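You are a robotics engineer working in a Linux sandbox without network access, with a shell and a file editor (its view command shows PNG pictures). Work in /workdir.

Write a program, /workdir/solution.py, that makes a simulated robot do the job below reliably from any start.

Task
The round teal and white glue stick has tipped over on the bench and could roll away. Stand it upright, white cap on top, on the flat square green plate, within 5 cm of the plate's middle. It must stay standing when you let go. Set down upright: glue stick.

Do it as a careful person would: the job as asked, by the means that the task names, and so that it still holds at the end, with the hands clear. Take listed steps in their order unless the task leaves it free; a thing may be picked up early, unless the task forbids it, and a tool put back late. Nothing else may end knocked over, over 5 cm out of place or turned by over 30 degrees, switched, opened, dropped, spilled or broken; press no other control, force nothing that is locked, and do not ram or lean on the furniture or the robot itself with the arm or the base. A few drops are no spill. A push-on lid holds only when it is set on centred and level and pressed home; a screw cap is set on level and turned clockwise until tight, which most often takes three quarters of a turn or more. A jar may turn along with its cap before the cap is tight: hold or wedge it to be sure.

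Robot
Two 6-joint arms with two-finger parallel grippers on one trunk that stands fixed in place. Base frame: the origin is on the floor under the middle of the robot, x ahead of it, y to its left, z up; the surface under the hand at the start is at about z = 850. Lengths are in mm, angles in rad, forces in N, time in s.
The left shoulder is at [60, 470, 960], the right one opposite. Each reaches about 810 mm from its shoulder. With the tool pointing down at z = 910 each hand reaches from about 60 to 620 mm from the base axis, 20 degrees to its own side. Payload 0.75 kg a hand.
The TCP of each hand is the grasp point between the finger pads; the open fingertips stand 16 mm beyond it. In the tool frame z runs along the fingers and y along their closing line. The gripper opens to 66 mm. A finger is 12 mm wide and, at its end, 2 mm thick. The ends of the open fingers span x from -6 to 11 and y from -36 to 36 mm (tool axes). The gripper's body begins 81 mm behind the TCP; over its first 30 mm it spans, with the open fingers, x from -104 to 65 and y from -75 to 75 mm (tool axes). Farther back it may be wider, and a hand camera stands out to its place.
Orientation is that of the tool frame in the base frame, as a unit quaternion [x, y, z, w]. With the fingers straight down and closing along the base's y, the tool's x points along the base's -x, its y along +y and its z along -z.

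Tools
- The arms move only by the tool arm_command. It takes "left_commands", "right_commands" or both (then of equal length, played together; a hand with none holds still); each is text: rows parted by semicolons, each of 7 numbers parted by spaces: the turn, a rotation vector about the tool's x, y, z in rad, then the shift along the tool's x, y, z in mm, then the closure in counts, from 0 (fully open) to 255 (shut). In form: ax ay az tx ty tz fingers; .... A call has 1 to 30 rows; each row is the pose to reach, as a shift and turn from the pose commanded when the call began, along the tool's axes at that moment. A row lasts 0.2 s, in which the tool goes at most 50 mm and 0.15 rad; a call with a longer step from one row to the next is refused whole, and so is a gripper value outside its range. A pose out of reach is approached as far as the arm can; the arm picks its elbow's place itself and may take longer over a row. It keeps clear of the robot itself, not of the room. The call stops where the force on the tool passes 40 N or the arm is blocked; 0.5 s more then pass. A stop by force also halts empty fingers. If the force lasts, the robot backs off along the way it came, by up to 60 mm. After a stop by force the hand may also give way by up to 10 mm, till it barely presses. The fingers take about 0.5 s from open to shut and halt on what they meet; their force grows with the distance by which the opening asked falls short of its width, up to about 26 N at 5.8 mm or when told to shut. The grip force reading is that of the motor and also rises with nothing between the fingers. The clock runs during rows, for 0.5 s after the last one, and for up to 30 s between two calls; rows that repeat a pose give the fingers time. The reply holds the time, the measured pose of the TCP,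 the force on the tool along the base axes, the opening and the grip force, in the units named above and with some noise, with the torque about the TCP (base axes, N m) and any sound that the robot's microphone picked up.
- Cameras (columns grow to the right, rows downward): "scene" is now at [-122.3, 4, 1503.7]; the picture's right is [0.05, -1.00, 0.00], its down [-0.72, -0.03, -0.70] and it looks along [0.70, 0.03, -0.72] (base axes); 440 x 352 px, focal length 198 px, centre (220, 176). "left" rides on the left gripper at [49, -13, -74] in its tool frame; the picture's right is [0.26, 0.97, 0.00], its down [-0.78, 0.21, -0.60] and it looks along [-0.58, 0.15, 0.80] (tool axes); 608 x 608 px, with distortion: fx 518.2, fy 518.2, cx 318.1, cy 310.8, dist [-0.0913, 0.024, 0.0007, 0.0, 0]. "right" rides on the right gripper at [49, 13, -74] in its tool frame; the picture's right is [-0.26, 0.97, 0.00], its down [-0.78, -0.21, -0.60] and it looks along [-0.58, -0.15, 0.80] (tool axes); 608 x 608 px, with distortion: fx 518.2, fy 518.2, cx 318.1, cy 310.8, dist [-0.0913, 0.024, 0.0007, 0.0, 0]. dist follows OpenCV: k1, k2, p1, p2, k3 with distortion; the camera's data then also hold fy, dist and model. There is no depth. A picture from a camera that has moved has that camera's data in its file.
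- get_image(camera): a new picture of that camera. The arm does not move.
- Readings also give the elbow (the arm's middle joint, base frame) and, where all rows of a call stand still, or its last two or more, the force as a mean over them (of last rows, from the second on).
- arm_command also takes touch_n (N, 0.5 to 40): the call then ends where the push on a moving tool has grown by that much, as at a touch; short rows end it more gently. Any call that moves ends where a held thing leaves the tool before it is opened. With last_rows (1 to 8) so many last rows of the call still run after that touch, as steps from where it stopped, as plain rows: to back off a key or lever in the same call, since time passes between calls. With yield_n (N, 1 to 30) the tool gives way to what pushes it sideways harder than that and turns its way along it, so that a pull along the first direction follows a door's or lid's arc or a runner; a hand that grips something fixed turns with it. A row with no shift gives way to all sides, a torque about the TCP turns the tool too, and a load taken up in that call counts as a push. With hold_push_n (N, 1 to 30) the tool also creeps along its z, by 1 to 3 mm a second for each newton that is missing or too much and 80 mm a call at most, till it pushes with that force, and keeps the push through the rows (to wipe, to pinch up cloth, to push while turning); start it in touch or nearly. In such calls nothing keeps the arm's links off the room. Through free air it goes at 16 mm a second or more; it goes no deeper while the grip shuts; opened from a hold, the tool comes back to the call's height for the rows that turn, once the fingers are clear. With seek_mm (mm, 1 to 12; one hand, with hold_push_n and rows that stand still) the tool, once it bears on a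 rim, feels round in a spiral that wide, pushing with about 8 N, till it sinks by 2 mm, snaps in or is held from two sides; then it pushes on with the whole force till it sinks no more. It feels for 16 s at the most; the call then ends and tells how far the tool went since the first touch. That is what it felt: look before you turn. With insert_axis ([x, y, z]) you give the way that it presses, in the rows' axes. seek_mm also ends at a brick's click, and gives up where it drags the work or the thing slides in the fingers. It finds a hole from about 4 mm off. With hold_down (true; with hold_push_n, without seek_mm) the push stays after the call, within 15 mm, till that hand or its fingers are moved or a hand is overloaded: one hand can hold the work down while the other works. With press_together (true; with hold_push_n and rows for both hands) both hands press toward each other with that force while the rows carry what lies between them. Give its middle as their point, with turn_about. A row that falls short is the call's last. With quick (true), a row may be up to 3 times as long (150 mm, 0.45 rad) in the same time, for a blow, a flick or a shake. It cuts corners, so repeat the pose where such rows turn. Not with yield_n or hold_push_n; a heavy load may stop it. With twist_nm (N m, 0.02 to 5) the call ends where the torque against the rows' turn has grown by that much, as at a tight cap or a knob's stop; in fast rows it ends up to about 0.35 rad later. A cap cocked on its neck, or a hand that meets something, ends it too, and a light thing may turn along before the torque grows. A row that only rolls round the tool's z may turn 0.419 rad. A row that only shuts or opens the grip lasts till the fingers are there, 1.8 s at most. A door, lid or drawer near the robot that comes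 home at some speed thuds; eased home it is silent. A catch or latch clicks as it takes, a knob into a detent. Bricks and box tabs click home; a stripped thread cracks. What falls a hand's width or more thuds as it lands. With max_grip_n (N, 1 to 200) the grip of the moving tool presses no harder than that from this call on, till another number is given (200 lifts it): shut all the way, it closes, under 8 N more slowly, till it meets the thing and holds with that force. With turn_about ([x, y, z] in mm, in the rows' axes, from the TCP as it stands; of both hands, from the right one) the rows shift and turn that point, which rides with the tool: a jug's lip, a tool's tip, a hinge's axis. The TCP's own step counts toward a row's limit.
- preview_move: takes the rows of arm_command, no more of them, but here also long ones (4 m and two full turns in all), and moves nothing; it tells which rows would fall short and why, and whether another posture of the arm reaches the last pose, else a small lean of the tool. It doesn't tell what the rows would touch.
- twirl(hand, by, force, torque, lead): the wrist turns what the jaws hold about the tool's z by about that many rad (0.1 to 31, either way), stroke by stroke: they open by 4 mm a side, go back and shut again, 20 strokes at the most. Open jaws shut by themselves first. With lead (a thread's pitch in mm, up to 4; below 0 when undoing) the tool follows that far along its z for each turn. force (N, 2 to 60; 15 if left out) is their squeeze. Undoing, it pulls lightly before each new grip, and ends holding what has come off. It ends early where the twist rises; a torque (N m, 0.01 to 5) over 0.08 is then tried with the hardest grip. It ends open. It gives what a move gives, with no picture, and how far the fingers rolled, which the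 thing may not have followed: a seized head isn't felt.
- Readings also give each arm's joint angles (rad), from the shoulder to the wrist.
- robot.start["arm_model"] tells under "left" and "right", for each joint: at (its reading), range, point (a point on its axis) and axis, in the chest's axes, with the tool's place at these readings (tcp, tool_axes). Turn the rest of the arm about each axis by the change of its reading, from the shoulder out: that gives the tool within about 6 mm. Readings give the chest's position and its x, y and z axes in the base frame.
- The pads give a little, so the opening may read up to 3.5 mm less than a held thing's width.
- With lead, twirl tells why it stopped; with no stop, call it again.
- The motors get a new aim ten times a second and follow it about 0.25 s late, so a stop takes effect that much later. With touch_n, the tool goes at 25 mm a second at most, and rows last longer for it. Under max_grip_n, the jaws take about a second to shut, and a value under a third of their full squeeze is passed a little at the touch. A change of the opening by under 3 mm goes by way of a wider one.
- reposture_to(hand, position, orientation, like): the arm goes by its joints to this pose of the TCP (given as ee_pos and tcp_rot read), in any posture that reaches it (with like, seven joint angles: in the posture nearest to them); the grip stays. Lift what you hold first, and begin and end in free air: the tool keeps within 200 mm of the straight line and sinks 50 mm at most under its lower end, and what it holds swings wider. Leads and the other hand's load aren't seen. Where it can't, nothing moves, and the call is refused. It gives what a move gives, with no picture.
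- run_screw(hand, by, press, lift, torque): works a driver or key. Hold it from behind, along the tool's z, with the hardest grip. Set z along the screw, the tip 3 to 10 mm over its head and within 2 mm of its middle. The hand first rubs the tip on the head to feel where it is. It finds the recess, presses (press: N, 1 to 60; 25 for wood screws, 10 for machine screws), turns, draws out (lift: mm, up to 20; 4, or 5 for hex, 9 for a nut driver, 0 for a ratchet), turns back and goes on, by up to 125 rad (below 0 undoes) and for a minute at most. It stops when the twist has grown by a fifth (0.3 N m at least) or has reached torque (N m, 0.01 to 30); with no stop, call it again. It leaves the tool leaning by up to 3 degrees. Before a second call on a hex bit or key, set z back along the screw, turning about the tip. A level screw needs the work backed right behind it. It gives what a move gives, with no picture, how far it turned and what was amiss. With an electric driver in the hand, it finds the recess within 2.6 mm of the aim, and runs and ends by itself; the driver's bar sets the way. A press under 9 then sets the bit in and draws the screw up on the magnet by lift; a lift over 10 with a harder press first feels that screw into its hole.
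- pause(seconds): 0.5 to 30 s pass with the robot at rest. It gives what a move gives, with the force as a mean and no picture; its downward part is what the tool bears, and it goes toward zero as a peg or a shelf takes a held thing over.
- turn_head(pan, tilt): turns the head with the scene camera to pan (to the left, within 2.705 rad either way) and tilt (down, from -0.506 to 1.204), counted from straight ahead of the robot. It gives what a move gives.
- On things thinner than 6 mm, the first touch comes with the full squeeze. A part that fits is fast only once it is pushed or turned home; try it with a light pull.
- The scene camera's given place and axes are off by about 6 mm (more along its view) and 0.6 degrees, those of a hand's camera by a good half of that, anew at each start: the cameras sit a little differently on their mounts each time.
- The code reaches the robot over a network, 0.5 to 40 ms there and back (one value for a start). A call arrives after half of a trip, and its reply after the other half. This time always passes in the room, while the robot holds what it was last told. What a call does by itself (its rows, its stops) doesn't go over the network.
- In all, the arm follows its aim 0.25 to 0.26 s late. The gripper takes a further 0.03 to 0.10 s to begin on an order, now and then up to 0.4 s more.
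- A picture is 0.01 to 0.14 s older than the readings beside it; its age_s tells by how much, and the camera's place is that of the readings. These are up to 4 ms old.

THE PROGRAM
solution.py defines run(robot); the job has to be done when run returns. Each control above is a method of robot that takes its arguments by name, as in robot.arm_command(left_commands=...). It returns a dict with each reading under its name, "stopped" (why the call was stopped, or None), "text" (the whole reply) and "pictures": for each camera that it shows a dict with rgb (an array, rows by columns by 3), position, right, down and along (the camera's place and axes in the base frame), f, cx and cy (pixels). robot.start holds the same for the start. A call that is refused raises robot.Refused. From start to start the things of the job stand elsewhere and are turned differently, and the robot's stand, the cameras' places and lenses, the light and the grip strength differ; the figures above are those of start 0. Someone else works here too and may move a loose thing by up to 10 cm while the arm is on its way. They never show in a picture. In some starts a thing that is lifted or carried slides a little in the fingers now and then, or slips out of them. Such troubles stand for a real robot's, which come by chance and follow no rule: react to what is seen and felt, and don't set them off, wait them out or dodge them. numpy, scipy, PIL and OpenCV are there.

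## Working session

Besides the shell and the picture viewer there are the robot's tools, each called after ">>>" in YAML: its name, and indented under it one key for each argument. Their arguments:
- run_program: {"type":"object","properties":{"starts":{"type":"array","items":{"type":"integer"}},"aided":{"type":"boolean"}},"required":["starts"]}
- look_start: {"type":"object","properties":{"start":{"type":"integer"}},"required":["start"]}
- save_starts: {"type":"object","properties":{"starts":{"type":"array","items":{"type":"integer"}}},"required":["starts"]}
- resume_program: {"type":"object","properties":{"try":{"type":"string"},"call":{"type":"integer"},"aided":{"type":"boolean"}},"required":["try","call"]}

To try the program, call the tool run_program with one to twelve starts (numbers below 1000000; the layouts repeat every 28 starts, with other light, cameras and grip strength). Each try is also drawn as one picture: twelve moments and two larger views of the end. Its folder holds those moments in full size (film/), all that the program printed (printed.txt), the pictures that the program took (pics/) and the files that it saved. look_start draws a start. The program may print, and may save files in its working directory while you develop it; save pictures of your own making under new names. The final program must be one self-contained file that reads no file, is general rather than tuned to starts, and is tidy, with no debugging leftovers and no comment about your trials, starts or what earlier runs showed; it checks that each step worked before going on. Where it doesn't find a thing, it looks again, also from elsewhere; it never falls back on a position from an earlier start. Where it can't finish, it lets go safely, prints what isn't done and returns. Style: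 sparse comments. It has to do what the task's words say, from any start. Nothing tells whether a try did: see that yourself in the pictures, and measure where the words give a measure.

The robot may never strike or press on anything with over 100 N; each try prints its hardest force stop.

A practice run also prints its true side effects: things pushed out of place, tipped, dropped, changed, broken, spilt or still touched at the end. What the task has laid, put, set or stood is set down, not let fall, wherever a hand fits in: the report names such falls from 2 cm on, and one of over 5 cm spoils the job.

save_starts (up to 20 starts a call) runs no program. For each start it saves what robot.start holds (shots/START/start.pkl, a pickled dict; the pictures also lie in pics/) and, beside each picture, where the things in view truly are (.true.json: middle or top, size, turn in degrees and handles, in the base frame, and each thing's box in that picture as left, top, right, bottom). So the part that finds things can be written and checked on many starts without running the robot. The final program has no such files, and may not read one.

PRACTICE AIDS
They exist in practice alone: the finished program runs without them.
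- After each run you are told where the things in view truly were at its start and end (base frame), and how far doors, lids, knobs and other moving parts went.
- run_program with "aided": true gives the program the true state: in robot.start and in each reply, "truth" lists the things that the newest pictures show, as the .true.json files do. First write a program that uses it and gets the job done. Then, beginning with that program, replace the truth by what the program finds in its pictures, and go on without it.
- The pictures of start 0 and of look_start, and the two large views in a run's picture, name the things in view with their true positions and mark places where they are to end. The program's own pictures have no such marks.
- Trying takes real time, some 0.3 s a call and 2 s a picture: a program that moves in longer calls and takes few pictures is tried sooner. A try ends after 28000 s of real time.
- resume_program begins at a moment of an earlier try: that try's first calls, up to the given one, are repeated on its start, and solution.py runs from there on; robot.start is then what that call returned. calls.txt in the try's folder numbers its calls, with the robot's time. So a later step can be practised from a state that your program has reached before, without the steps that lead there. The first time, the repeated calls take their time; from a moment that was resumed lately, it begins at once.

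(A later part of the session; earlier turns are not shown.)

```bash
cd /workdir; sed -n 1,420p solution.py
```

```text
"""Stands the lying glue stick, cap up, in the middle of the green plate."""
from contextlib import suppress
from itertools import chain

import cv2
import numpy as np
from scipy.optimize import least_squares
from scipy.spatial.transform import Rotation, Slerp

UP = np.array([0.0, 0.0, 1.0])
BENCH_Z = 850.0
PLATE_Z = BENCH_Z + 2.0
PLATE_SIDE = 320.0
CLUTTER_Z = BENCH_Z + 135.0
SEARCH_RANGE = 850.0

# The glue stick, in mm along its axis from the foot.
RADIUS = 12.5
LABEL = (18.0, 60.5)
CAP_AT = 69.3
LENGTH = 98.0
GRIP_AT = 51.0
REVERSED_GRIP_AT = 43.0

# The gripper.
OPEN, NARROW, SHUT = 0, 55, 255
TIP = 16.0
SLACK_DRAG = 6.0
BODY_CORNERS = np.array([[x, y, -81.0] for x in (-104, 65) for y in (-75, 75)])


class Setback(Exception):
    """A step did not work."""


class OutOfReach(Setback):
    pass


class OutOfSight(Setback):
    pass


def unit(v):
    return v / np.linalg.norm(v, axis=-1, keepdims=True)


def level(v):
    return unit(v * [1.0, 1.0, 0.0])


def heading(angle):
    return np.stack([np.cos(angle), np.sin(angle), np.zeros_like(angle)], -1)


def apart(a, b):
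    """The level distance between two points."""
    return np.linalg.norm((a - b)[:2])


def rot(vector):
    return Rotation.from_rotvec(vector).as_matrix()


def rotvec(matrix):
    return Rotation.from_matrix(matrix).as_rotvec()


def grid(*axes):
    return [a.reshape(-1, 1) for a in np.meshgrid(*axes, indexing="ij")]


class View:
    """One picture with its camera model and colour maps."""

    def __init__(self, picture):
        self.rgb = np.asarray(picture["rgb"], np.float32)
        self.pos = np.array(picture["position"], float)
        self.axes = np.array([picture[k] for k in ("right", "down", "along")], float)
        self.f = np.array([picture["f"], picture.get("fy", picture["f"])], float)
        self.c = np.array([picture["cx"], picture["cy"]], float)
        self.dist = np.array(picture.get("dist", np.zeros(5)), float)
        self.smooth = cv2.GaussianBlur(self.rgb, (0, 0), 0.5 + self.f[0] / 2000)
        r, g, b = self.smooth.transpose(2, 0, 1)
        self.tealness = (np.minimum(g, b) - r - 0.5 * abs(g - b)) / (g + b + 20)

    def project(self, points):
        d = (points - self.pos) @ self.axes.T
        x, y = (d[..., k] / np.maximum(d[..., 2], 1) for k in (0, 1))
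        k1, k2, p1, p2, k3 = self.dist
        r2 = np.minimum(x * x + y * y, 2)
        gain = 1 + r2 * (k1 + r2 * (k2 + r2 * k3))
        u = x * gain + 2 * p1 * x * y + p2 * (r2 + 2 * x * x)
        v = y * gain + 2 * p2 * x * y + p1 * (r2 + 2 * y * y)
        return np.stack([u, v], -1) * self.f + self.c

    def on_plane(self, pixels, z):
        """Where the pixels' rays meet the height z."""
        matrix = np.array([[self.f[0], 0, self.c[0]], [0, self.f[1], self.c[1]], [0, 0, 1]])
        flat = cv2.undistortPoints(np.array(pixels, float).reshape(-1, 1, 2), matrix, self.dist)[:, 0]
        rays = np.column_stack([flat, np.ones(len(flat))]) @ self.axes
        return np.squeeze(self.pos + rays * ((z - self.pos[2]) / np.minimum(rays[:, 2:], -1e-3)))

    def scale(self, point):
        """Pixels per mm at a point."""
        return self.f[0] / max((point - self.pos) @ self.axes[2], 20)

    def shows(self, pixels, margin=2):
        size = np.array(self.rgb.shape[1::-1])
        return np.all((pixels > margin) & (pixels < size - 1 - margin), -1)

    @staticmethod
    def sample(image, pixels):
        count = pixels.size // 2
        table = np.resize(pixels.astype(np.float32), (-(-count // 1000), 1000, 2))
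        values = cv2.remap(image, table, None, cv2.INTER_LINEAR, borderMode=cv2.BORDER_REPLICATE)
        return values.reshape(-1, *image.shape[2:])[:count].reshape(pixels.shape[:-1] + image.shape[2:])


class Stick:
    """A pose of the glue stick: the middle of its foot and the way to its cap."""

    def __init__(self, foot, axis, score=0.0):
        self.foot, self.axis, self.score = foot, axis, score

    def at(self, distance):
        return self.foot + distance * self.axis

    def carried(self, p, R):
        """From the frame of a tool at p, R to the base frame."""
        return Stick(p + R @ self.foot, R @ self.axis)

    def held_by(self, p, R):
        """From the base frame to the frame of a tool at p, R."""
        return Stick(R.T @ (self.foot - p), R.T @ self.axis)

    @property
    def middle(self):
        return self.at(LENGTH / 2)

    @property
    def standing(self):
        return self.axis[2] > 0.8


class StickFinder:
    """Scores poses of the stick by colour, then fits the best to the edges of a close picture."""

    TEAL, EITHER, WHITE, OUTSIDE = range(4)

    def __init__(self, view, blob):
        self.view = view
        strength = np.percentile(view.tealness[blob], 80)
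        self.teal = np.clip((view.tealness / strength - 0.15) / 0.4, 0, 1).astype(np.float32)
        low, high = view.smooth.min(2), view.smooth.max(2)
        bright = np.clip((low / np.median(view.smooth[..., 1][blob]) - 0.65) / 0.3, 0, 1)
        self.white = (bright * np.clip((0.38 - (high - low) / (high + 10)) / 0.15, 0, 1)).astype(np.float32)

    def frame(self, foot, axis):
        """Radial ways toward and across the camera, and the camera's distance from and along the axis."""
        d = self.view.pos - foot
        along = np.sum(d * axis, -1, keepdims=True)
        d = d - along * axis
        toward = unit(d)
        return toward, np.cross(axis, toward), np.linalg.norm(d, axis=-1, keepdims=True), along

    def colour_scores(self, feet, axes):
        view = self.view
        gap = max(2.0, 1.3 / view.scale(feet.mean(0)))
        zones = [((2, 6, 10, 14), self.TEAL, 1.0), ((63, 66.5), self.TEAL, 1.0),
                 ((21, 30, 40, 50, 58), self.EITHER, 0.6), ((73, 80, 88, 96), self.WHITE, 1.0)]
        rows = [(s, RADIUS * np.cos(a), RADIUS * np.sin(a), kind, weight)
                for places, kind, weight in zones for s in places for a in (-1.0, -0.35, 0.35, 1.0)]
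        rows += [(s, 0, side * (RADIUS + gap), self.OUTSIDE, 0.8)
                 for s in np.linspace(4, LENGTH - 4, 10) for side in (-1, 1)]
        s, near, across, kind, weight = np.array(rows).T
        toward, side, _, along = self.frame(feet, axes)
        points = (feet[:, None] + s[:, None] * axes[:, None]
                  + near[:, None] * toward[:, None] + across[:, None] * side[:, None])
        ends = [feet - gap * axes + np.sign(along) * RADIUS * toward,
                feet + (LENGTH + gap) * axes + np.sign(LENGTH - along) * RADIUS * toward]
        pixels = view.project(np.concatenate([points, np.stack(ends, 1)], 1))
        kind, weight = np.r_[kind, self.OUTSIDE, self.OUTSIDE], np.r_[weight, 4, 3]
        teal, white = view.sample(self.teal, pixels), view.sample(self.white, pixels)
        match = np.select([kind == self.TEAL, kind == self.EITHER, kind == self.WHITE],
                          [teal, np.minimum(teal + white, 1), white * (1 - teal)], (1 - teal) * (1 - 0.4 * white))
        return np.where(view.shows(pixels), match, 0.7) @ weight / weight.sum()

    def search(self, feet, axes, keep=1):
        """The best few of these poses that differ from each other."""
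        scores = self.colour_scores(feet, axes)
        found = []
        for _ in range(keep):
            k = np.argmax(scores)
            found.append(Stick(feet[k], axes[k], scores[k]))
            scores[(axes @ axes[k] > 0.98) & (np.linalg.norm(feet - feet[k], axis=1) < 15)] = 0
        return found

    def outline_table(self, stick):
        """Rows of distance, radius, angle, share of the rim's angle, way out along the axis, inner and outer colour."""
        along = self.frame(stick.foot, stick.axis)[3][0]
        rows = []
        for side in (-1, 1):
            for s in np.arange(3, CAP_AT - 1, 2.5):
                inner = self.EITHER if LABEL[0] - 2 < s < LABEL[1] + 2 else self.TEAL
                rows.append((s, RADIUS, 0, side, 0, inner, self.OUTSIDE))
            for s in np.arange(CAP_AT + 2, LENGTH - 2, 2.5):
                rows.append((s, RADIUS, 0, side, 0, self.WHITE, self.OUTSIDE))
        for share in np.linspace(-0.65, 0.65, 13):
            rows.append((0.3, RADIUS - 0.3, np.pi * (along < 0), share, -1, self.TEAL, self.OUTSIDE))
            rows.append((LENGTH - 0.3, RADIUS - 0.3, np.pi * (along > LENGTH), share, 1, self.WHITE, self.OUTSIDE))
            rows.append((CAP_AT, RADIUS, 0, share, 1, self.TEAL, self.WHITE))
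            rows.append((LABEL[0], RADIUS, 0, share, 1, self.TEAL, self.WHITE))
            rows.append((LABEL[1], RADIUS, 0, share, -1, self.TEAL, self.WHITE))
        return np.array(rows)

    def outline(self, stick, table, slide=0.0, turn=0.0):
        toward, side, distance, _ = self.frame(stick.foot, stick.axis)
        radius = table[:, 1:2]
        angle = table[:, 2:3] + table[:, 3:4] * np.arccos(np.minimum(radius / distance, 1)) + turn
        radial = np.cos(angle) * toward + np.sin(angle) * side
        return self.view.project(stick.at(table[:, :1] + slide) + radius * radial)

    def edges(self, stick, table, reach):
        """For each outline point the likeliest edge on its normal: place, normal and strength."""
        view, way, inner, outer = self.view, table[:, 4:5], table[:, 5:6], table[:, 6:7]
        pixels = self.outline(stick, table)
        lengthwise = self.outline(stick, table, slide=1.0) - pixels
        tangent = np.where(way != 0, self.outline(stick, table, turn=0.05) - pixels, lengthwise)
        outward = np.where(way != 0, way * lengthwise, pixels - view.project(stick.at(table[:, :1])))
        normal = unit(tangent[:, ::-1] * [1, -1] + 1e-9)
        normal *= np.where(np.sum(normal * outward, 1, keepdims=True) < 0, -1, 1)
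        offsets = np.arange(-reach, reach + 0.1, 0.5)

        def read(image, shift):
            return view.sample(image, pixels[:, None] + normal[:, None] * (offsets[:, None] + shift))

        depth = max(2.5, 0.6 * view.scale(stick.middle))
        teal_in, white_in = np.maximum(read(self.teal, -depth), read(self.teal, -2 * depth)), read(self.white, -depth)
        match = np.select([inner == self.TEAL, inner == self.WHITE], [teal_in, white_in], np.maximum(teal_in, white_in))
        match *= (1 - read(self.teal, depth)) * np.where(outer == self.WHITE, read(self.white, depth), 1)
        step = np.linalg.norm(read(view.rgb, 1) - read(view.rgb, -1), axis=-1)
        peak = step >= np.maximum(np.roll(step, 1, 1), np.roll(step, -1, 1))
        strength = peak * match * step / (step + 25) * view.shows(pixels, 6)[:, None]
        best = np.argmax(strength * (1 - 0.4 * (offsets / reach) ** 2), 1)
        return pixels + normal * offsets[best, None], normal, strength[np.arange(len(best)), best]

    def fit(self, stick, prior):
        """Moves a pose onto the edges; its score becomes the share of the outline that was met."""
        for reach in (4.0, 3.0, 2.0, 1.2, 1.0):
            start, scale = stick, self.view.scale(stick.middle)
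            table = self.outline_table(start)
            hits, normal, strength = self.edges(start, table, max(2, round(reach * scale)))
            toward, side, _, _ = self.frame(start.foot, start.axis)

            def moved(x):
                axis = unit(start.axis + (x[3] * toward + x[4] * side) / 50)
                return Stick(start.middle + x[:3] - axis * LENGTH / 2, axis)

            def misses(pose):
                return np.sum((self.outline(pose, table) - hits) * normal, 1) / max(0.6, 0.15 * reach * scale)

            def residuals(x):
                miss = misses(moved(x))
                robust = np.sign(miss) * np.sqrt(strength * np.log1p(miss ** 2))
                return np.concatenate([robust, 0.02 * x, prior(moved(x))])

            stick = moved(least_squares(residuals, np.zeros(5), max_nfev=12).x)
        always_there = ~np.isin(table[:, 0], LABEL) | (table[:, 4] == 0)
        counted = always_there & self.view.shows(self.outline(stick, table), 6)
        met = (abs(misses(stick)) < 2.2) & (strength > 0.15)
        stick.score = (met & counted).sum() / max(counted.sum(), 0.6 * always_there.sum())
        return stick


def teal_blobs(view, least=None):
    """Masks of the most telling teal patches."""
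    least = least or max(0.11, 0.55 * np.percentile(view.tealness, 99.99))
    count, labels, stats, _ = cv2.connectedComponentsWithStats((view.tealness > least).astype(np.uint8))
    weights = np.bincount(labels.ravel(), np.clip(view.tealness - min(least, 0.1), 0, 1).ravel() ** 2, count)
    smallest = (view.f[0] / 130) ** 2
    order = [k for k in np.argsort(-weights) if k and stats[k, cv2.CC_STAT_AREA] >= smallest]
    return [labels == k for k in order[:8]]


def resting_poses(view, blob, heights):
    """Lying and standing poses that could show this teal patch, on a bench that seems off by these heights."""
    centre = np.argwhere(blob).mean(0)[::-1]
    spots = np.array([view.on_plane(centre, BENCH_Z + RADIUS + h) for h in heights])
    if np.linalg.norm(spots[0, :2]) > SEARCH_RANGE or view.pos[2] < PLATE_Z + LENGTH:
        return
    yaw, s, across, k = grid(np.radians(np.arange(0, 360, 7.5)), np.arange(8, 67, 4.0), np.arange(-9, 10, 3.0),
                             np.arange(len(spots)))
    axes = heading(yaw[:, 0])
    yield spots[k[:, 0]] - s * axes + across * np.cross(UP, axes), axes
    spots = np.array([view.on_plane(centre, PLATE_Z + h) for h in np.arange(4, 70, 4.0)])
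    out = level(spots[0] - view.pos)
    k, across, lift = grid(np.arange(len(spots)), np.arange(-10, 11, 2.0), heights)
    feet = spots[k[:, 0]] + 0.8 * RADIUS * out + across * np.cross(UP, out)
    feet[:, 2] = PLATE_Z
    feet += (view.pos - feet) * lift / (view.pos[2] - PLATE_Z)
    yield feet, np.tile(UP, (len(feet), 1))


def spot_sticks(view):
    """Likely poses of the resting stick in a picture from afar, the best first."""
    found = []
    for least in (0.14, 0.07, 0.03):
        for blob in teal_blobs(view, least):
            for feet, axes in resting_poses(view, blob, [0]):
                found += StickFinder(view, blob).search(feet, axes)
    return sorted((stick for stick in found if stick.score > 0.58), key=lambda stick: -stick.score)


def spot_upright(view, plate):
    """The stick standing near the plate's middle, or None. It goes by the outline, as the label can hide the teal."""
    x, y = grid(*[np.arange(-60, 61, 2.0)] * 2)
    feet = plate + np.column_stack([x, y, 0 * x])
    green = np.median(view.sample(view.smooth, view.project(feet)), 0)
    other = np.clip(np.linalg.norm(view.smooth / green - 1, axis=2) / 0.3 - 0.7, 0, 1).astype(np.float32)
    bright = np.clip((view.smooth.min(2) / green[1] - 1) / 0.2, 0, 1).astype(np.float32)
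    out = level(plate - view.pos)
    side, clear = np.cross(UP, out), RADIUS + 2 / view.scale(plate)
    body = [s * UP - 0.8 * RADIUS * out + k * side for s in np.arange(6, CAP_AT, 8) for k in (-6, 6)]
    cap = [LENGTH * UP + 7 * heading(angle) for angle in np.arange(6.0)] + [84 * UP - RADIUS * out]
    flanks = [s * UP + k * clear * side for s in np.linspace(0, LENGTH, 8) for k in (-1, 1)]
    ends = [LENGTH * UP + clear * out, -clear * out]
    scores = np.min([view.sample(image, view.project(feet[:, None] + np.array(points))).mean(1)
                     for image, points in ((other, body), (bright, cap), (1 - other, flanks), (1 - other, ends))], 0)
    return best_of([Stick(feet[np.argmax(scores)], UP, scores.max())], 0.66)


def find_stick(view):
    """The resting stick in a hand's picture from above, or None."""
    guesses = []
    for blob in teal_blobs(view)[:3]:
        finder = StickFinder(view, blob)
        for feet, axes in resting_poses(view, blob, [-12, -4, 4, 12]):
            guesses += [(guess, finder) for guess in finder.search(feet, axes, 3)]
    guesses.sort(key=lambda pair: -pair[0].score)
    fits = []
    for guess, finder in guesses[:5]:
        if guess.score > max(0.6, guesses[0][0].score - 0.1):
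            level_parts = [0, 1] if guess.standing else [2]
            stick = finder.fit(guess, lambda pose: pose.axis[level_parts] / 0.05)
            stick.score = (stick.score + finder.colour_scores(stick.foot[None], stick.axis[None])[0]) / 2
            fits.append(stick)
    return best_of(fits, 0.65)


def find_stick_by_hand(view, R, expected, doubt=0):
    """The stick near its expected pose by the fingers of a tool turned by R, or None.

    doubt is how far to the side it may be; 0 means that the fingers hold it.
    """
    blobs = teal_blobs(view)
    if not blobs:
        return None
    finder = StickFinder(view, blobs[0])
    across = unit(R[:, 1] - (R[:, 1] @ expected.axis) * expected.axis)
    ahead = np.cross(across, expected.axis)
    pitches = (-7, 0, 7) if doubt else np.arange(-48, 49, 6)
    aside = max(doubt + 3, 9)
    pitch, slide, depth, shift = grid(np.radians(pitches), np.arange(-36, 37, 3.0),
                                      max(doubt, 15) * np.linspace(-1, 1, 7), np.arange(-aside, aside + 1, 3.0))
    axes = np.cos(pitch) * expected.axis + np.sin(pitch) * ahead
    feet = expected.at(GRIP_AT) + depth * ahead + shift * across - (GRIP_AT + slide) * axes

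    def prior(pose):
        return [] if doubt else [pose.axis @ R[:, 1] / 0.03]

    fits = [finder.fit(guess, prior) for guess in [expected] + finder.search(feet, axes, 4)]
    fits[0].score += 0.04
    return best_of(fits, 0.38)


def best_of(sticks, least):
    return max((stick for stick in sticks if stick.score > least), key=lambda stick: stick.score, default=None)


def find_plate(view):
    """The middle of the least square round the green, or None if too little of it shows."""
    r, g, b = view.smooth.transpose(2, 0, 1) + 10
    green = ((r + b < 1.78 * g) & (abs(r / g - 0.73) < 0.2) & (abs(b / g - 0.8) < 0.2)).astype(np.uint8)
    _, labels, stats, _ = cv2.connectedComponentsWithStats(cv2.morphologyEx(green, cv2.MORPH_OPEN, np.ones((3, 3))))
    areas = stats[1:, cv2.CC_STAT_AREA]
    if not len(areas):
        return None
    pixels = np.argwhere(np.isin(labels, 1 + np.flatnonzero(areas > 0.12 * areas.max())))[:, ::-1]
    hull = cv2.convexHull(view.on_plane(pixels, PLATE_Z)[:, :2].astype(np.float32))[:, 0]
    frames = np.array([rot(angle * UP)[:2, :2] for angle in np.radians(np.arange(90))])
    low, high = (hull @ frames).min(1), (hull @ frames).max(1)
    k = np.argmin((high - low).max(1))
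    sides = (high - low)[k]
    if np.any(abs(sides / PLATE_SIDE - 1) > 0.11) or np.ptp(sides) > 22:
        return None
    return np.array([*frames[k] @ (low[k] + high[k]) / 2, PLATE_Z])


class Arm:
    """One arm: its kinematics, its last readings and the pose that it was last told (aim)."""

    JOINTS = [0, 1, 3, 4, 5, 6]

    def __init__(self, robot, hand):
        self.robot, self.hand = robot, hand
        model = robot.start["arm_model"][hand]
        points = np.array(model["point"])
        upper = points[3] - points[1]
        self.limits = np.array(model["range"])[self.JOINTS]
        self.shoulder = points[1] + robot.start["chest position"]
        self.sign = np.sign(model["axis"][0][2])
        self.crook = np.arctan2(upper @ np.cross(model["axis"][1], UP), upper[2]) - model["at"][1]
        self.links = np.linalg.norm([upper, points[5] - points[3], model["tcp"] - points[5]], axis=1)
        self.closure = OPEN
        self.read(robot.start)
        self.aim_p, self.aim_R = self.p, self.R

    def read(self, reply):
        self.p = np.array(reply[self.hand + "_ee_pos"], float)
```

```bash
cd /workdir; sed -n 420,925p solution.py; cp solution.py dev/old/solution_v9.py; md5sum solution.py
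```

```text
        self.p = np.array(reply[self.hand + "_ee_pos"], float)
        self.R = Rotation.from_quat(reply[self.hand + "_tcp_rot"]).as_matrix()
        self.width = reply[self.hand + "_gripper_width"]
        self.push = reply[self.hand + "_contact_force"][2]

    def look(self):
        return View(self.robot.get_image(camera=self.hand)["pictures"][self.hand])

    @property
    def holding(self):
        return self.closure == SHUT and abs(self.width - 2 * RADIUS) < 7

    def chain(self, q):
        """The tool's pose at these joint angles."""
        waist = rot(self.sign * q[0] * UP)
        forearm = waist @ rot([0, q[1] + q[2], 0])
        R = forearm @ Rotation.from_euler("ZYZ", [self.sign * q[3], q[4], self.sign * q[5]]).as_matrix()
        elbow = self.shoulder + self.links[0] * (waist @ rot([0, q[1] + self.crook, 0]))[:, 2]
        wrist = elbow + self.links[1] * forearm[:, 2]
        return wrist + self.links[2] * R[:, 2], R

    def joints(self, p, R):
        """Joint angles for a pose, elbow up and wrist bent as at the start; out of reach the arm is straight."""
        upper, fore, hand = self.links
        w = p - hand * R[:, 2] - self.shoulder
        bend = np.arccos(np.clip((w @ w - upper ** 2 - fore ** 2) / (2 * upper * fore), -1, 1))
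        lean = np.arctan2(np.hypot(w[0], w[1]), w[2]) - np.arctan2(fore * np.sin(bend), upper + fore * np.cos(bend))
        bearing = np.arctan2(w[1], w[0])
        W = (rot(bearing * UP) @ rot([0, lean + bend, 0])).T @ R
        return np.array([self.sign * bearing, lean - self.crook, bend + self.crook,
                         self.sign * np.arctan2(W[1, 2], W[0, 2]), np.arccos(np.clip(W[2, 2], -1, 1)),
                         self.sign * np.arctan2(W[2, 1], -W[2, 0])])

    def slack(self, p, R):
        """How far a pose is from the joints' limits, a straight elbow and a straight wrist, in rad."""
        q = self.joints(p, R)
        return min(np.min(q - self.limits[:, 0]), np.min(self.limits[:, 1] - q), q[2] - self.crook - 0.25, q[4] - 0.1)

    def strain(self, *poses):
        """The cost of these poses; infinite if one is out of reach or puts the gripper's body on the bench."""
        slack = min(self.slack(p, R) for p, R in poses)
        if slack < 0.05 or min(p[2] - underhang(R) for p, R in poses) < PLATE_Z + 12:
            return np.inf
        return 6 * max(0, 0.25 - slack)

    def play(self, poses, closures=None):
        """Sends the poses as rows."""
        rows = list(zip(poses, closures or [self.closure] * len(poses)))
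        for first in range(0, len(rows), 30):
            part = rows[first:first + 30]
            steps = [(*rotvec(self.aim_R.T @ R), *(self.aim_R.T @ (p - self.aim_p)), closure)
                     for (p, R), closure in part]
            text = "; ".join(("%.4f " * 6 + "%d") % step for step in steps)
            reply = self.robot.arm_command(**{self.hand + "_commands": text})
            self.read(reply)
            (self.aim_p, self.aim_R), self.closure = part[-1]
            if reply["stopped"] or "short by" in reply["text"] or self.misses(self.aim_p, self.aim_R, 60, 0.25):
                self.aim_p, self.aim_R = self.p, self.R
                raise Setback(f"the {self.hand} arm's move ended early ({reply['stopped'] or 'out of reach'})")

    def misses(self, p, R, distance, angle):
        return np.linalg.norm(p - self.p) > distance or np.linalg.norm(rotvec(R @ self.R.T)) > angle

    def straight(self, p, R, step=15.0):
        self.play(spaced(line((self.aim_p, self.aim_R), (p, R)), step))

    def shift(self, way, step=15.0):
        self.straight(self.aim_p + way, self.aim_R, step)

    def settle_on(self, p, R):
        """Goes straight to a pose, making up for how far the soft arm now rests from its aim."""
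        self.straight(p + self.aim_p - self.p, self.aim_R @ self.R.T @ R, 8.0)

    def touch_down(self, lowest, highest=np.inf):
        """Sinks in small steps to the height lowest. True if the tool stalled on something first; it then eases off.

        The joints' friction swamps a light touch in the force reading, so the stall is what counts.
        Above the height highest it has to be a firmer one, as the joints may only be taking up their slack.
        """
        step, states = 2.5, [(self.p[2], self.push)]
        while self.p[2] > lowest:
            self.shift(-step * UP)
            states.append((self.p[2], self.push))
            for back in range(2, len(states)):
                height, push = states[-1 - back]
                firm = 2.5 if height > highest else 1.0
                lost = back * step - (height - self.p[2])
                if back < 6 * firm and lost > 0.65 * back * step and (self.push - push > 6 * firm or lost > 9 * firm):
                    self.shift(lost * UP)
                    return True
        return False

    def take_up_slack(self):
        """Raises the aim till the tool just leaves a surface. Until then the sticking joints drag it along instead."""
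        height = self.p[2]
        self.shift(10 * UP, 3.0)
        for _ in range(25):
            if self.p[2] > height + 0.5:
                return
            self.shift(1.5 * UP)
        raise Setback("the hand does not rise")

    def grip(self, *closures):
        self.play([(self.aim_p, self.aim_R)] * len(closures), closures)

    def raised(self, p, R, floor):
        """The pose with all of the hand over the height floor, drawn in as far as the arm needs for that."""
        p = np.array([p[0], p[1], max(p[2], floor + max(underhang(R), 25))])
        for _ in range(15):
            q = self.joints(p, R)
            if q[2] > self.crook + 0.3 and q[4] < self.limits[4, 1] - 0.06:
                break
            p -= 8 * level(p - self.shoulder)
        return p, R

    def route(self, p, R, floor=CLUTTER_Z):
        """Rows that rise over the height floor, cross there, straight if the joints allow, and sink to the pose."""
        start = self.aim_p, self.aim_R
        first, last = self.raised(*start, floor), self.raised(p, R, floor)
        arc = [self.chain(q) for q in np.linspace(self.joints(*first), self.joints(*last), 40)[1:-1]]
        chord = np.linspace(first[0], last[0], 40)[1:-1]
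        crossing = [self.raised(place, turn, floor) for place, (_, turn) in zip(chord, arc)]
        if min(self.slack(*pose) for pose in crossing) < 0.05:
            crossing = [self.raised(*pose, floor) for pose in arc]
        return spaced(line(start, first) + crossing + line(last, (p, R)), 35.0)

    def travel(self, p, R, floor=CLUTTER_Z):
        self.play(self.route(p, R, floor))

    def park(self):
        home = self.shoulder + [270, 0, 140]
        if np.linalg.norm(self.aim_p - home) > 30:
            self.travel(home, np.diag([-1.0, 1.0, -1.0]), CLUTTER_Z + 40)


def underhang(R):
    """How far the gripper's body reaches below the TCP."""
    return -np.min(BODY_CORNERS @ R[2])


def line(start, goal):
    turn = rotvec(start[1].T @ goal[1])
    return [(start[0] + t * (goal[0] - start[0]), start[1] @ rot(t * turn)) for t in np.linspace(0, 1, 8)]


def spaced(poses, step, turn=0.135):
    """Rows along a way of poses, each at most step mm and turn rad long."""
    places, turns = np.array([p for p, _ in poses]), Rotation.from_matrix([R for _, R in poses])
    lengths, angles = np.linalg.norm(np.diff(places, axis=0), axis=1), (turns[:-1].inv() * turns[1:]).magnitude()
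    sizes = np.maximum(lengths / step, angles / turn)
    marks = np.r_[0, np.cumsum(sizes + 1e-6)]
    rows = np.linspace(0, marks[-1], int(np.ceil(marks[-1])) + 1)[1:]
    points = np.column_stack([np.interp(rows, marks, column) for column in places.T])
    return list(zip(points, Slerp(marks, turns)(rows).as_matrix()))


def frame_of(axis, ahead):
    ahead = unit(ahead - (ahead @ axis) * axis)
    return np.column_stack([axis, ahead, np.cross(axis, ahead)])


def hold_for(lean, side, lying):
    """The stick in the tool's frame, its cap toward this side of the tool's x and the hand leaning toward the cap."""
    sin, cos = np.sin(np.radians(lean)), np.cos(np.radians(lean))
    axis = np.array([side * cos, 0, -sin])
    depth = TIP + (max(11 * side * sin, -6 * side * sin) - RADIUS) / cos if lying else 0.0
    return Stick(depth * UP - (GRIP_AT if side < 0 else REVERSED_GRIP_AT) * axis, axis)


def hold_measures(hold):
    """Where the stick's axis passes the fingers: mm from its foot, mm to the side and mm beyond the TCP."""
    along = -hold.foot[0] / hold.axis[0]
    return along, *hold.at(along)[1:]


def tool_pose(hold, stick, ahead, above=0.0):
    """The tool's pose that brings the held stick to a pose or above it, the fingers reaching across it toward ahead."""
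    R = frame_of(stick.axis, ahead) @ frame_of(hold.axis, UP).T
    return stick.at(GRIP_AT) - R @ hold.at(GRIP_AT) + above * UP, R


def cheapest(options):
    """What follows the cost in the option of least cost."""
    best = min(options, key=lambda option: option[0], default=[np.inf])
    if best[0] == np.inf:
        raise OutOfReach("no pose of the arms reaches there")
    return best[1:]


def reaches(arm, hold, stick):
    """Costs and directions of the fingers with which the arm can have the stick at rest in this pose."""
    out = level(stick.foot - arm.shoulder)
    if stick.standing:
        ways = [(abs(swing + 0.15 * arm.sign), rot(swing * UP) @ out) for swing in np.radians(np.arange(-70, 71, 10))]
    else:
        ways = [(80 * abs(roll), rot(roll * stick.axis) @ -UP) for roll in (0.0, -0.25, 0.25)]
    for cost, ahead in ways:
        cost += arm.strain(tool_pose(hold, stick, ahead), tool_pose(hold, stick, ahead, 90))
        if cost < np.inf:
            yield cost, ahead


def viewpoints(arm, guess, height):
    """Costs and poses from which the hand's camera looks down on a guess; aslant if it stands, to see past its cap."""
    sight = hold_for(25, -1, True).axis
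    out = level(guess.middle - arm.shoulder)
    way = out if guess.standing else guess.axis
    for slant in (0.6, 0.9) if guess.standing else (0.0, 0.3, 0.6, 0.9):
        ray = np.sin(slant) * out - np.cos(slant) * UP
        for turn in np.radians(np.arange(-180, 180, 20)):
            R = frame_of(ray, rot(turn * UP) @ way) @ frame_of(np.cross([0, 1, 0], sight), sight).T
            p = guess.middle - ray * height / np.cos(slant)
            yield 3 * slant + 0.3 * abs(turn) + arm.strain((p, R)), arm, p, R


class Job:
    ATTEMPTS = 10
    NEAR_ENOUGH = 40.0
    HEAD_POSES = [(0.0, 0.85), (0.4, 0.95), (-0.4, 0.95)]
    SWEEP = np.array([[x, y, BENCH_Z] for y in (0, 220, 440, -220, -440) for x in (300, 500)])
    # Cost, lean and side. The last four can't stand the stick up, but can lay it down another way round.
    GRIPS = [(0, 25, -1), (1, 33, -1), (2, 19, -1), (0, 0, -1), (0, 0, 1), (0, -25, 1), (1, -33, 1)]

    def __init__(self, robot):
        self.robot = robot
        self.troubles = (Setback, robot.Refused, ValueError)
        self.arms = [Arm(robot, hand) for hand in ("left", "right")]
        self.plate = None
        self.head_error = np.zeros(3)
        self.hold = None
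        self.origin = None
        self.first_depth = 0.0
        self.regrips_left = 3
        self.lying_z = PLATE_Z + RADIUS
        self.left_standing = False
        self.sweeps = 0

    def use(self, arm):
        if arm is not self.arm:
            self.arm.park()
        self.arm = arm

    def scene(self):
        return View(self.robot.get_image(camera="scene")["pictures"]["scene"])

    def look_down_on(self, guess, height):
        arm, p, R = cheapest(option for arm in self.arms for option in viewpoints(arm, guess, height))
        self.use(arm)
        arm.travel(p, R)
        return arm.look()

    def sweep(self, find):
        """What find sees in the pictures of a hand held high over the bench, at other places than the last time."""
        shift = self.sweeps % 2 * np.array([-60, 110, 0])
        self.sweeps += 1
        for spot in self.SWEEP + shift:
            with suppress(OutOfReach):
                found = find(self.look_down_on(Stick(spot, heading(0.0)), 310.0))
                if found is not None:
                    yield found

    def survey(self):
        """Finds the plate, with the arms out of the way, and returns guesses at the stick, the best first."""
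        for arm in self.arms:
            arm.park()
        self.plate, guesses = None, []
        for pan, tilt in self.HEAD_POSES:
            self.robot.turn_head(pan=pan, tilt=tilt)
            view = self.scene()
            self.plate = find_plate(view) if self.plate is None else self.plate
            guesses = guesses or spot_sticks(view)
            if self.plate is not None:
                upright = spot_upright(view, self.plate)
                if upright or guesses:
                    return [upright] + guesses if upright else guesses
        if self.plate is None:
            self.plate = next(self.sweep(find_plate), None)
        if self.plate is None:
            raise OutOfSight("the green plate is not in sight")
        return guesses

    def locate(self, guesses):
        """Checks the best guesses from near by with a hand's camera, then searches the bench with it."""
        likely = []
        for guess in guesses:
            if len(likely) < 3 and all(apart(guess.middle, other.middle) > 80 for other in likely):
                likely.append(guess)
        for guess in chain(likely, self.sweep(find_stick)):
            with suppress(OutOfReach):
                stick = find_stick(self.look_down_on(guess, 175.0))
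                if stick is not None:
                    return stick
        raise OutOfSight("the glue stick is not in sight")

    def places(self, arm, hold):
        """Costs, poses and finger directions for the held stick on the plate: upright, or else lying ready for that."""
        middle = self.plate + self.head_error
        out = level(middle - arm.shoulder)
        for short in (0, 8, 16, 24, 60, 90, 120):
            stick = Stick(middle - short * out, UP)
            for cost, ahead in reaches(arm, hold, stick):
                yield cost + short / 20 + 3 * (short > 24), stick, ahead
        upright_grip = hold_for(*self.GRIPS[0][1:], True)
        for short in (0, 50, 100):
            for axis in heading(np.radians(np.arange(0, 360, 30))):
                stick = Stick(middle - short * out + (self.lying_z - PLATE_Z) * UP - axis * LENGTH / 2, axis)
                for cost, ahead in reaches(arm, hold, stick):
                    for again, _ in (way for other in self.arms for way in reaches(other, upright_grip, stick)):
                        yield 15 + cost + 2 * again + short / 100, stick, ahead

    def grasps(self, stick):
        """Costs, arms, holds and finger directions that take the stick so that it can go on the plate."""
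        rest = Stick(stick.foot * [1, 1, 0] + PLATE_Z * UP, UP) if stick.standing else stick
        for arm in self.arms:
            for cost, lean, side in self.GRIPS:
                hold = hold_for(lean, side, not stick.standing)
                ways = list(reaches(arm, hold, rest))
                if ways:
                    onward = min((place[0] for place in self.places(arm, hold)), default=np.inf)
                    yield from ((cost + strain + onward, arm, hold, ahead) for strain, ahead in ways)

    def see_by_hand(self, expected, doubt):
        stick = find_stick_by_hand(self.arm.look(), self.arm.R, expected, doubt)
        if stick is None:
            raise Setback("the glue stick is not before the fingers")
        return stick

    def hover(self, stick):
        """Brings a hand to rest over the lying stick. Returns a hold, the stick as now seen and a finger direction."""
        arm, hold, ahead = cheapest(self.grasps(stick))
        for _ in range(5):
            if arm.slack(*tool_pose(hold, stick, ahead)) < 0.02:
                arm, hold, ahead = cheapest(self.grasps(stick))
            self.use(arm)
            p, R = tool_pose(hold, stick, ahead, 65)
            if not arm.misses(p, R, 18, 0.12):
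                return hold, stick, ahead
            arm.travel(p, R, CLUTTER_Z if apart(p, arm.p) > 60 else BENCH_Z + 40)
            stick = find_stick(arm.look())
            if stick is None or stick.standing:
                raise Setback("the glue stick is not under the hand")
        raise Setback("the hand did not come to rest over the glue stick")

    def reach_down(self, stick):
        """Brings the open fingers round the lying stick, their tips just off the bench."""
        hold, stick, ahead = self.hover(stick)
        arm = self.arm
        arm.closure = NARROW
        arm.settle_on(*tool_pose(hold, stick, ahead, 32))
        stick = self.see_by_hand(stick, 12)
        p, R = tool_pose(hold, stick, ahead, 16)
        arm.settle_on(p + SLACK_DRAG * level(p - arm.shoulder), R)
        if not arm.touch_down(BENCH_Z - 5):
            raise Setback("the bench was not felt")
        arm.take_up_slack()
        return stick, ahead

    def reach_across(self, stick):
        """Brings the open fingers round the standing stick from the side."""
        arm, hold, ahead = cheapest(self.grasps(stick))
        self.use(arm)
        stick = Stick(stick.foot * [1, 1, 0] + PLATE_Z * UP, UP)
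        p, R = tool_pose(hold, stick, ahead)
        arm.travel(p - 100 * R[:, 2], R)
        for gap, doubt in ((65, 45), (35, 15), (0, 15)):
            stick = self.see_by_hand(stick, doubt)
            p, R = tool_pose(hold, stick, ahead)
            arm.settle_on(p - gap * R[:, 2], R)
        return stick, ahead

    def pick(self, stick):
        stick, ahead = self.reach_across(stick) if stick.standing else self.reach_down(stick)
        arm, stick = self.arm, self.see_by_hand(stick, 12)
        along, aside, beyond = hold_measures(stick.held_by(arm.p, arm.R))
        if not 32 < along < CAP_AT - 8 or abs(aside) > 16 or beyond > 24:
            raise Setback("the glue stick is not between the fingers")
        self.hold, self.origin = stick.held_by(arm.p + aside * arm.R[:, 1], arm.R), (stick, ahead)
        self.first_depth = beyond
        self.lying_z = PLATE_Z + RADIUS if stick.standing else stick.middle[2] + PLATE_Z - BENCH_Z
        arm.grip(100, 125, 150, 175, SHUT)
        arm.shift(30 * UP, 3.0)
        self.check_hold()
        return stick

    def check_hold(self):
        arm = self.arm
        if not arm.holding:
            raise Setback("the glue stick is not in the fingers")
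        stick = find_stick_by_hand(arm.look(), arm.R, self.hold.carried(arm.p, arm.R))
        if stick is not None:
            self.hold = stick.held_by(arm.p, arm.R)

    def carry_along(self, rows):
        """Plays the rows in short legs, looking at the hold after each. False if they no longer suit it."""
        planned = self.hold
        for first in range(0, len(rows), 4):
            self.arm.play(rows[first:first + 4])
            self.check_hold()
            stick, source = self.hold.carried(self.arm.p, self.arm.R), self.origin[0]
            loose = hold_measures(self.hold)[2] > self.first_depth + 6
            if loose and self.regrips_left and not source.standing and apart(stick.middle, source.middle) < 60:
                self.regrips_left -= 1
                raise Setback("the glue stick slid toward the fingertips")
            if self.hold.axis @ planned.axis < 0.99 or np.linalg.norm(self.hold.middle - planned.middle) > 15:
                return False
        return True

    def carry(self):
        """Takes the stick over its place on the plate, which may be moved meanwhile, and returns that place."""
        for _ in range(6):
            place, ahead = cheapest(self.places(self.arm, self.hold))
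            if not self.carry_along(self.arm.route(*tool_pose(self.hold, place, ahead, 60))):
                continue
            plate = find_plate(self.scene()) if place.standing else None
            if plate is not None and apart(plate, self.plate) > 12:
                self.plate = plate
            elif self.arm.strain(tool_pose(self.hold, place, ahead)) < np.inf:
                return place, ahead
        raise Setback("no place on the plate suits the hold")

    def set_down(self, place, ahead):
        """Lowers the stick onto its foot. A lying one stops just short, as pressing it down could pop its cap."""
        arm = self.arm
        arm.settle_on(*tool_pose(self.hold, place, ahead, 42))
        self.check_hold()
        arm.settle_on(*tool_pose(self.hold, place, ahead, 24))
        height = tool_pose(self.hold, place, ahead)[0][2]
        felt = arm.touch_down(height - 30 if place.standing else height + 8, height + 15)
        if not arm.holding or arm.p[2] > height + 23 or (place.standing and not felt):
            raise Setback("the glue stick did not get down to the surface")

    def release(self):
        self.arm.grip(170, 160, 150, 140, 120, 90, 50, OPEN)
        self.arm.shift(-65 * self.arm.R[:, 2], 10.0)

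    def let_go(self):
        """After a setback: puts a held stick back where it was, or else down where it is, and draws the hand clear."""
        arm = self.arm
        if arm.holding:
            try:
                low = apart(self.origin[0].middle, arm.p) < 40
                arm.travel(*tool_pose(self.hold, *self.origin, 55), BENCH_Z if low else CLUTTER_Z + 20)
                self.set_down(*self.origin)
            except self.troubles:
                with suppress(*self.troubles):
                    arm.touch_down(BENCH_Z - 5)
        with suppress(*self.troubles):
            arm.grip(*(closure for closure in (165, 150, 135, 100, 50) if closure < arm.closure), OPEN)
            if arm.p[2] < CLUTTER_Z:
                arm.shift(-50 * arm.R[:, 2], 10.0)

    def attempt(self):
        """Looks at the bench and moves the stick once. True if there was nothing left to do.

        To the head a stick that lies pointing away looks upright, so a hand's camera must have seen it stand too.
        """
        guesses = self.survey()
        centred = any(best.standing and apart(best.foot, self.plate) < self.NEAR_ENOUGH for best in guesses[:1])
        if centred and self.left_standing:
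            return True
        stick = self.locate(guesses)
        self.left_standing = centred and stick.standing
        if self.left_standing:
            return False
        self.head_error = np.zeros(3)
        stick = self.pick(stick)
        for guess in guesses:
            if guess.standing == stick.standing and apart(guess.middle, stick.middle) < 45:
                trust = 1.0 if apart(guess.middle, self.plate) < PLATE_SIDE / 2 else 0.5
                self.head_error = trust * (stick.middle - guess.middle) * [1, 1, 0]
                break
        place, ahead = self.carry()
        self.set_down(place, ahead)
        stick = self.hold.carried(self.arm.p, self.arm.R)
        self.release()
        if place.standing:
            stick = self.see_by_hand(stick, 15)
            self.left_standing = stick.standing and stick.score > 0.7
        return False

    def run(self):
        dead_ends = 0
        for _ in range(self.ATTEMPTS):
            try:
                if self.attempt():
                    print("Done: the glue stick stands in the middle of the green plate.")
                    return
            except self.troubles as trouble:
                print("Setback:", trouble)
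                self.let_go()
                dead_ends += isinstance(trouble, (OutOfReach, OutOfSight))
                if dead_ends == 3:
                    break
        for arm in self.arms:
            with suppress(*self.troubles):
                arm.park()
        print("Not done: the glue stick was not seen standing in the middle of the green plate.")


def run(robot):
    Job(robot).run()
d530f937983be6025e574893ba84de7e  solution.py
```

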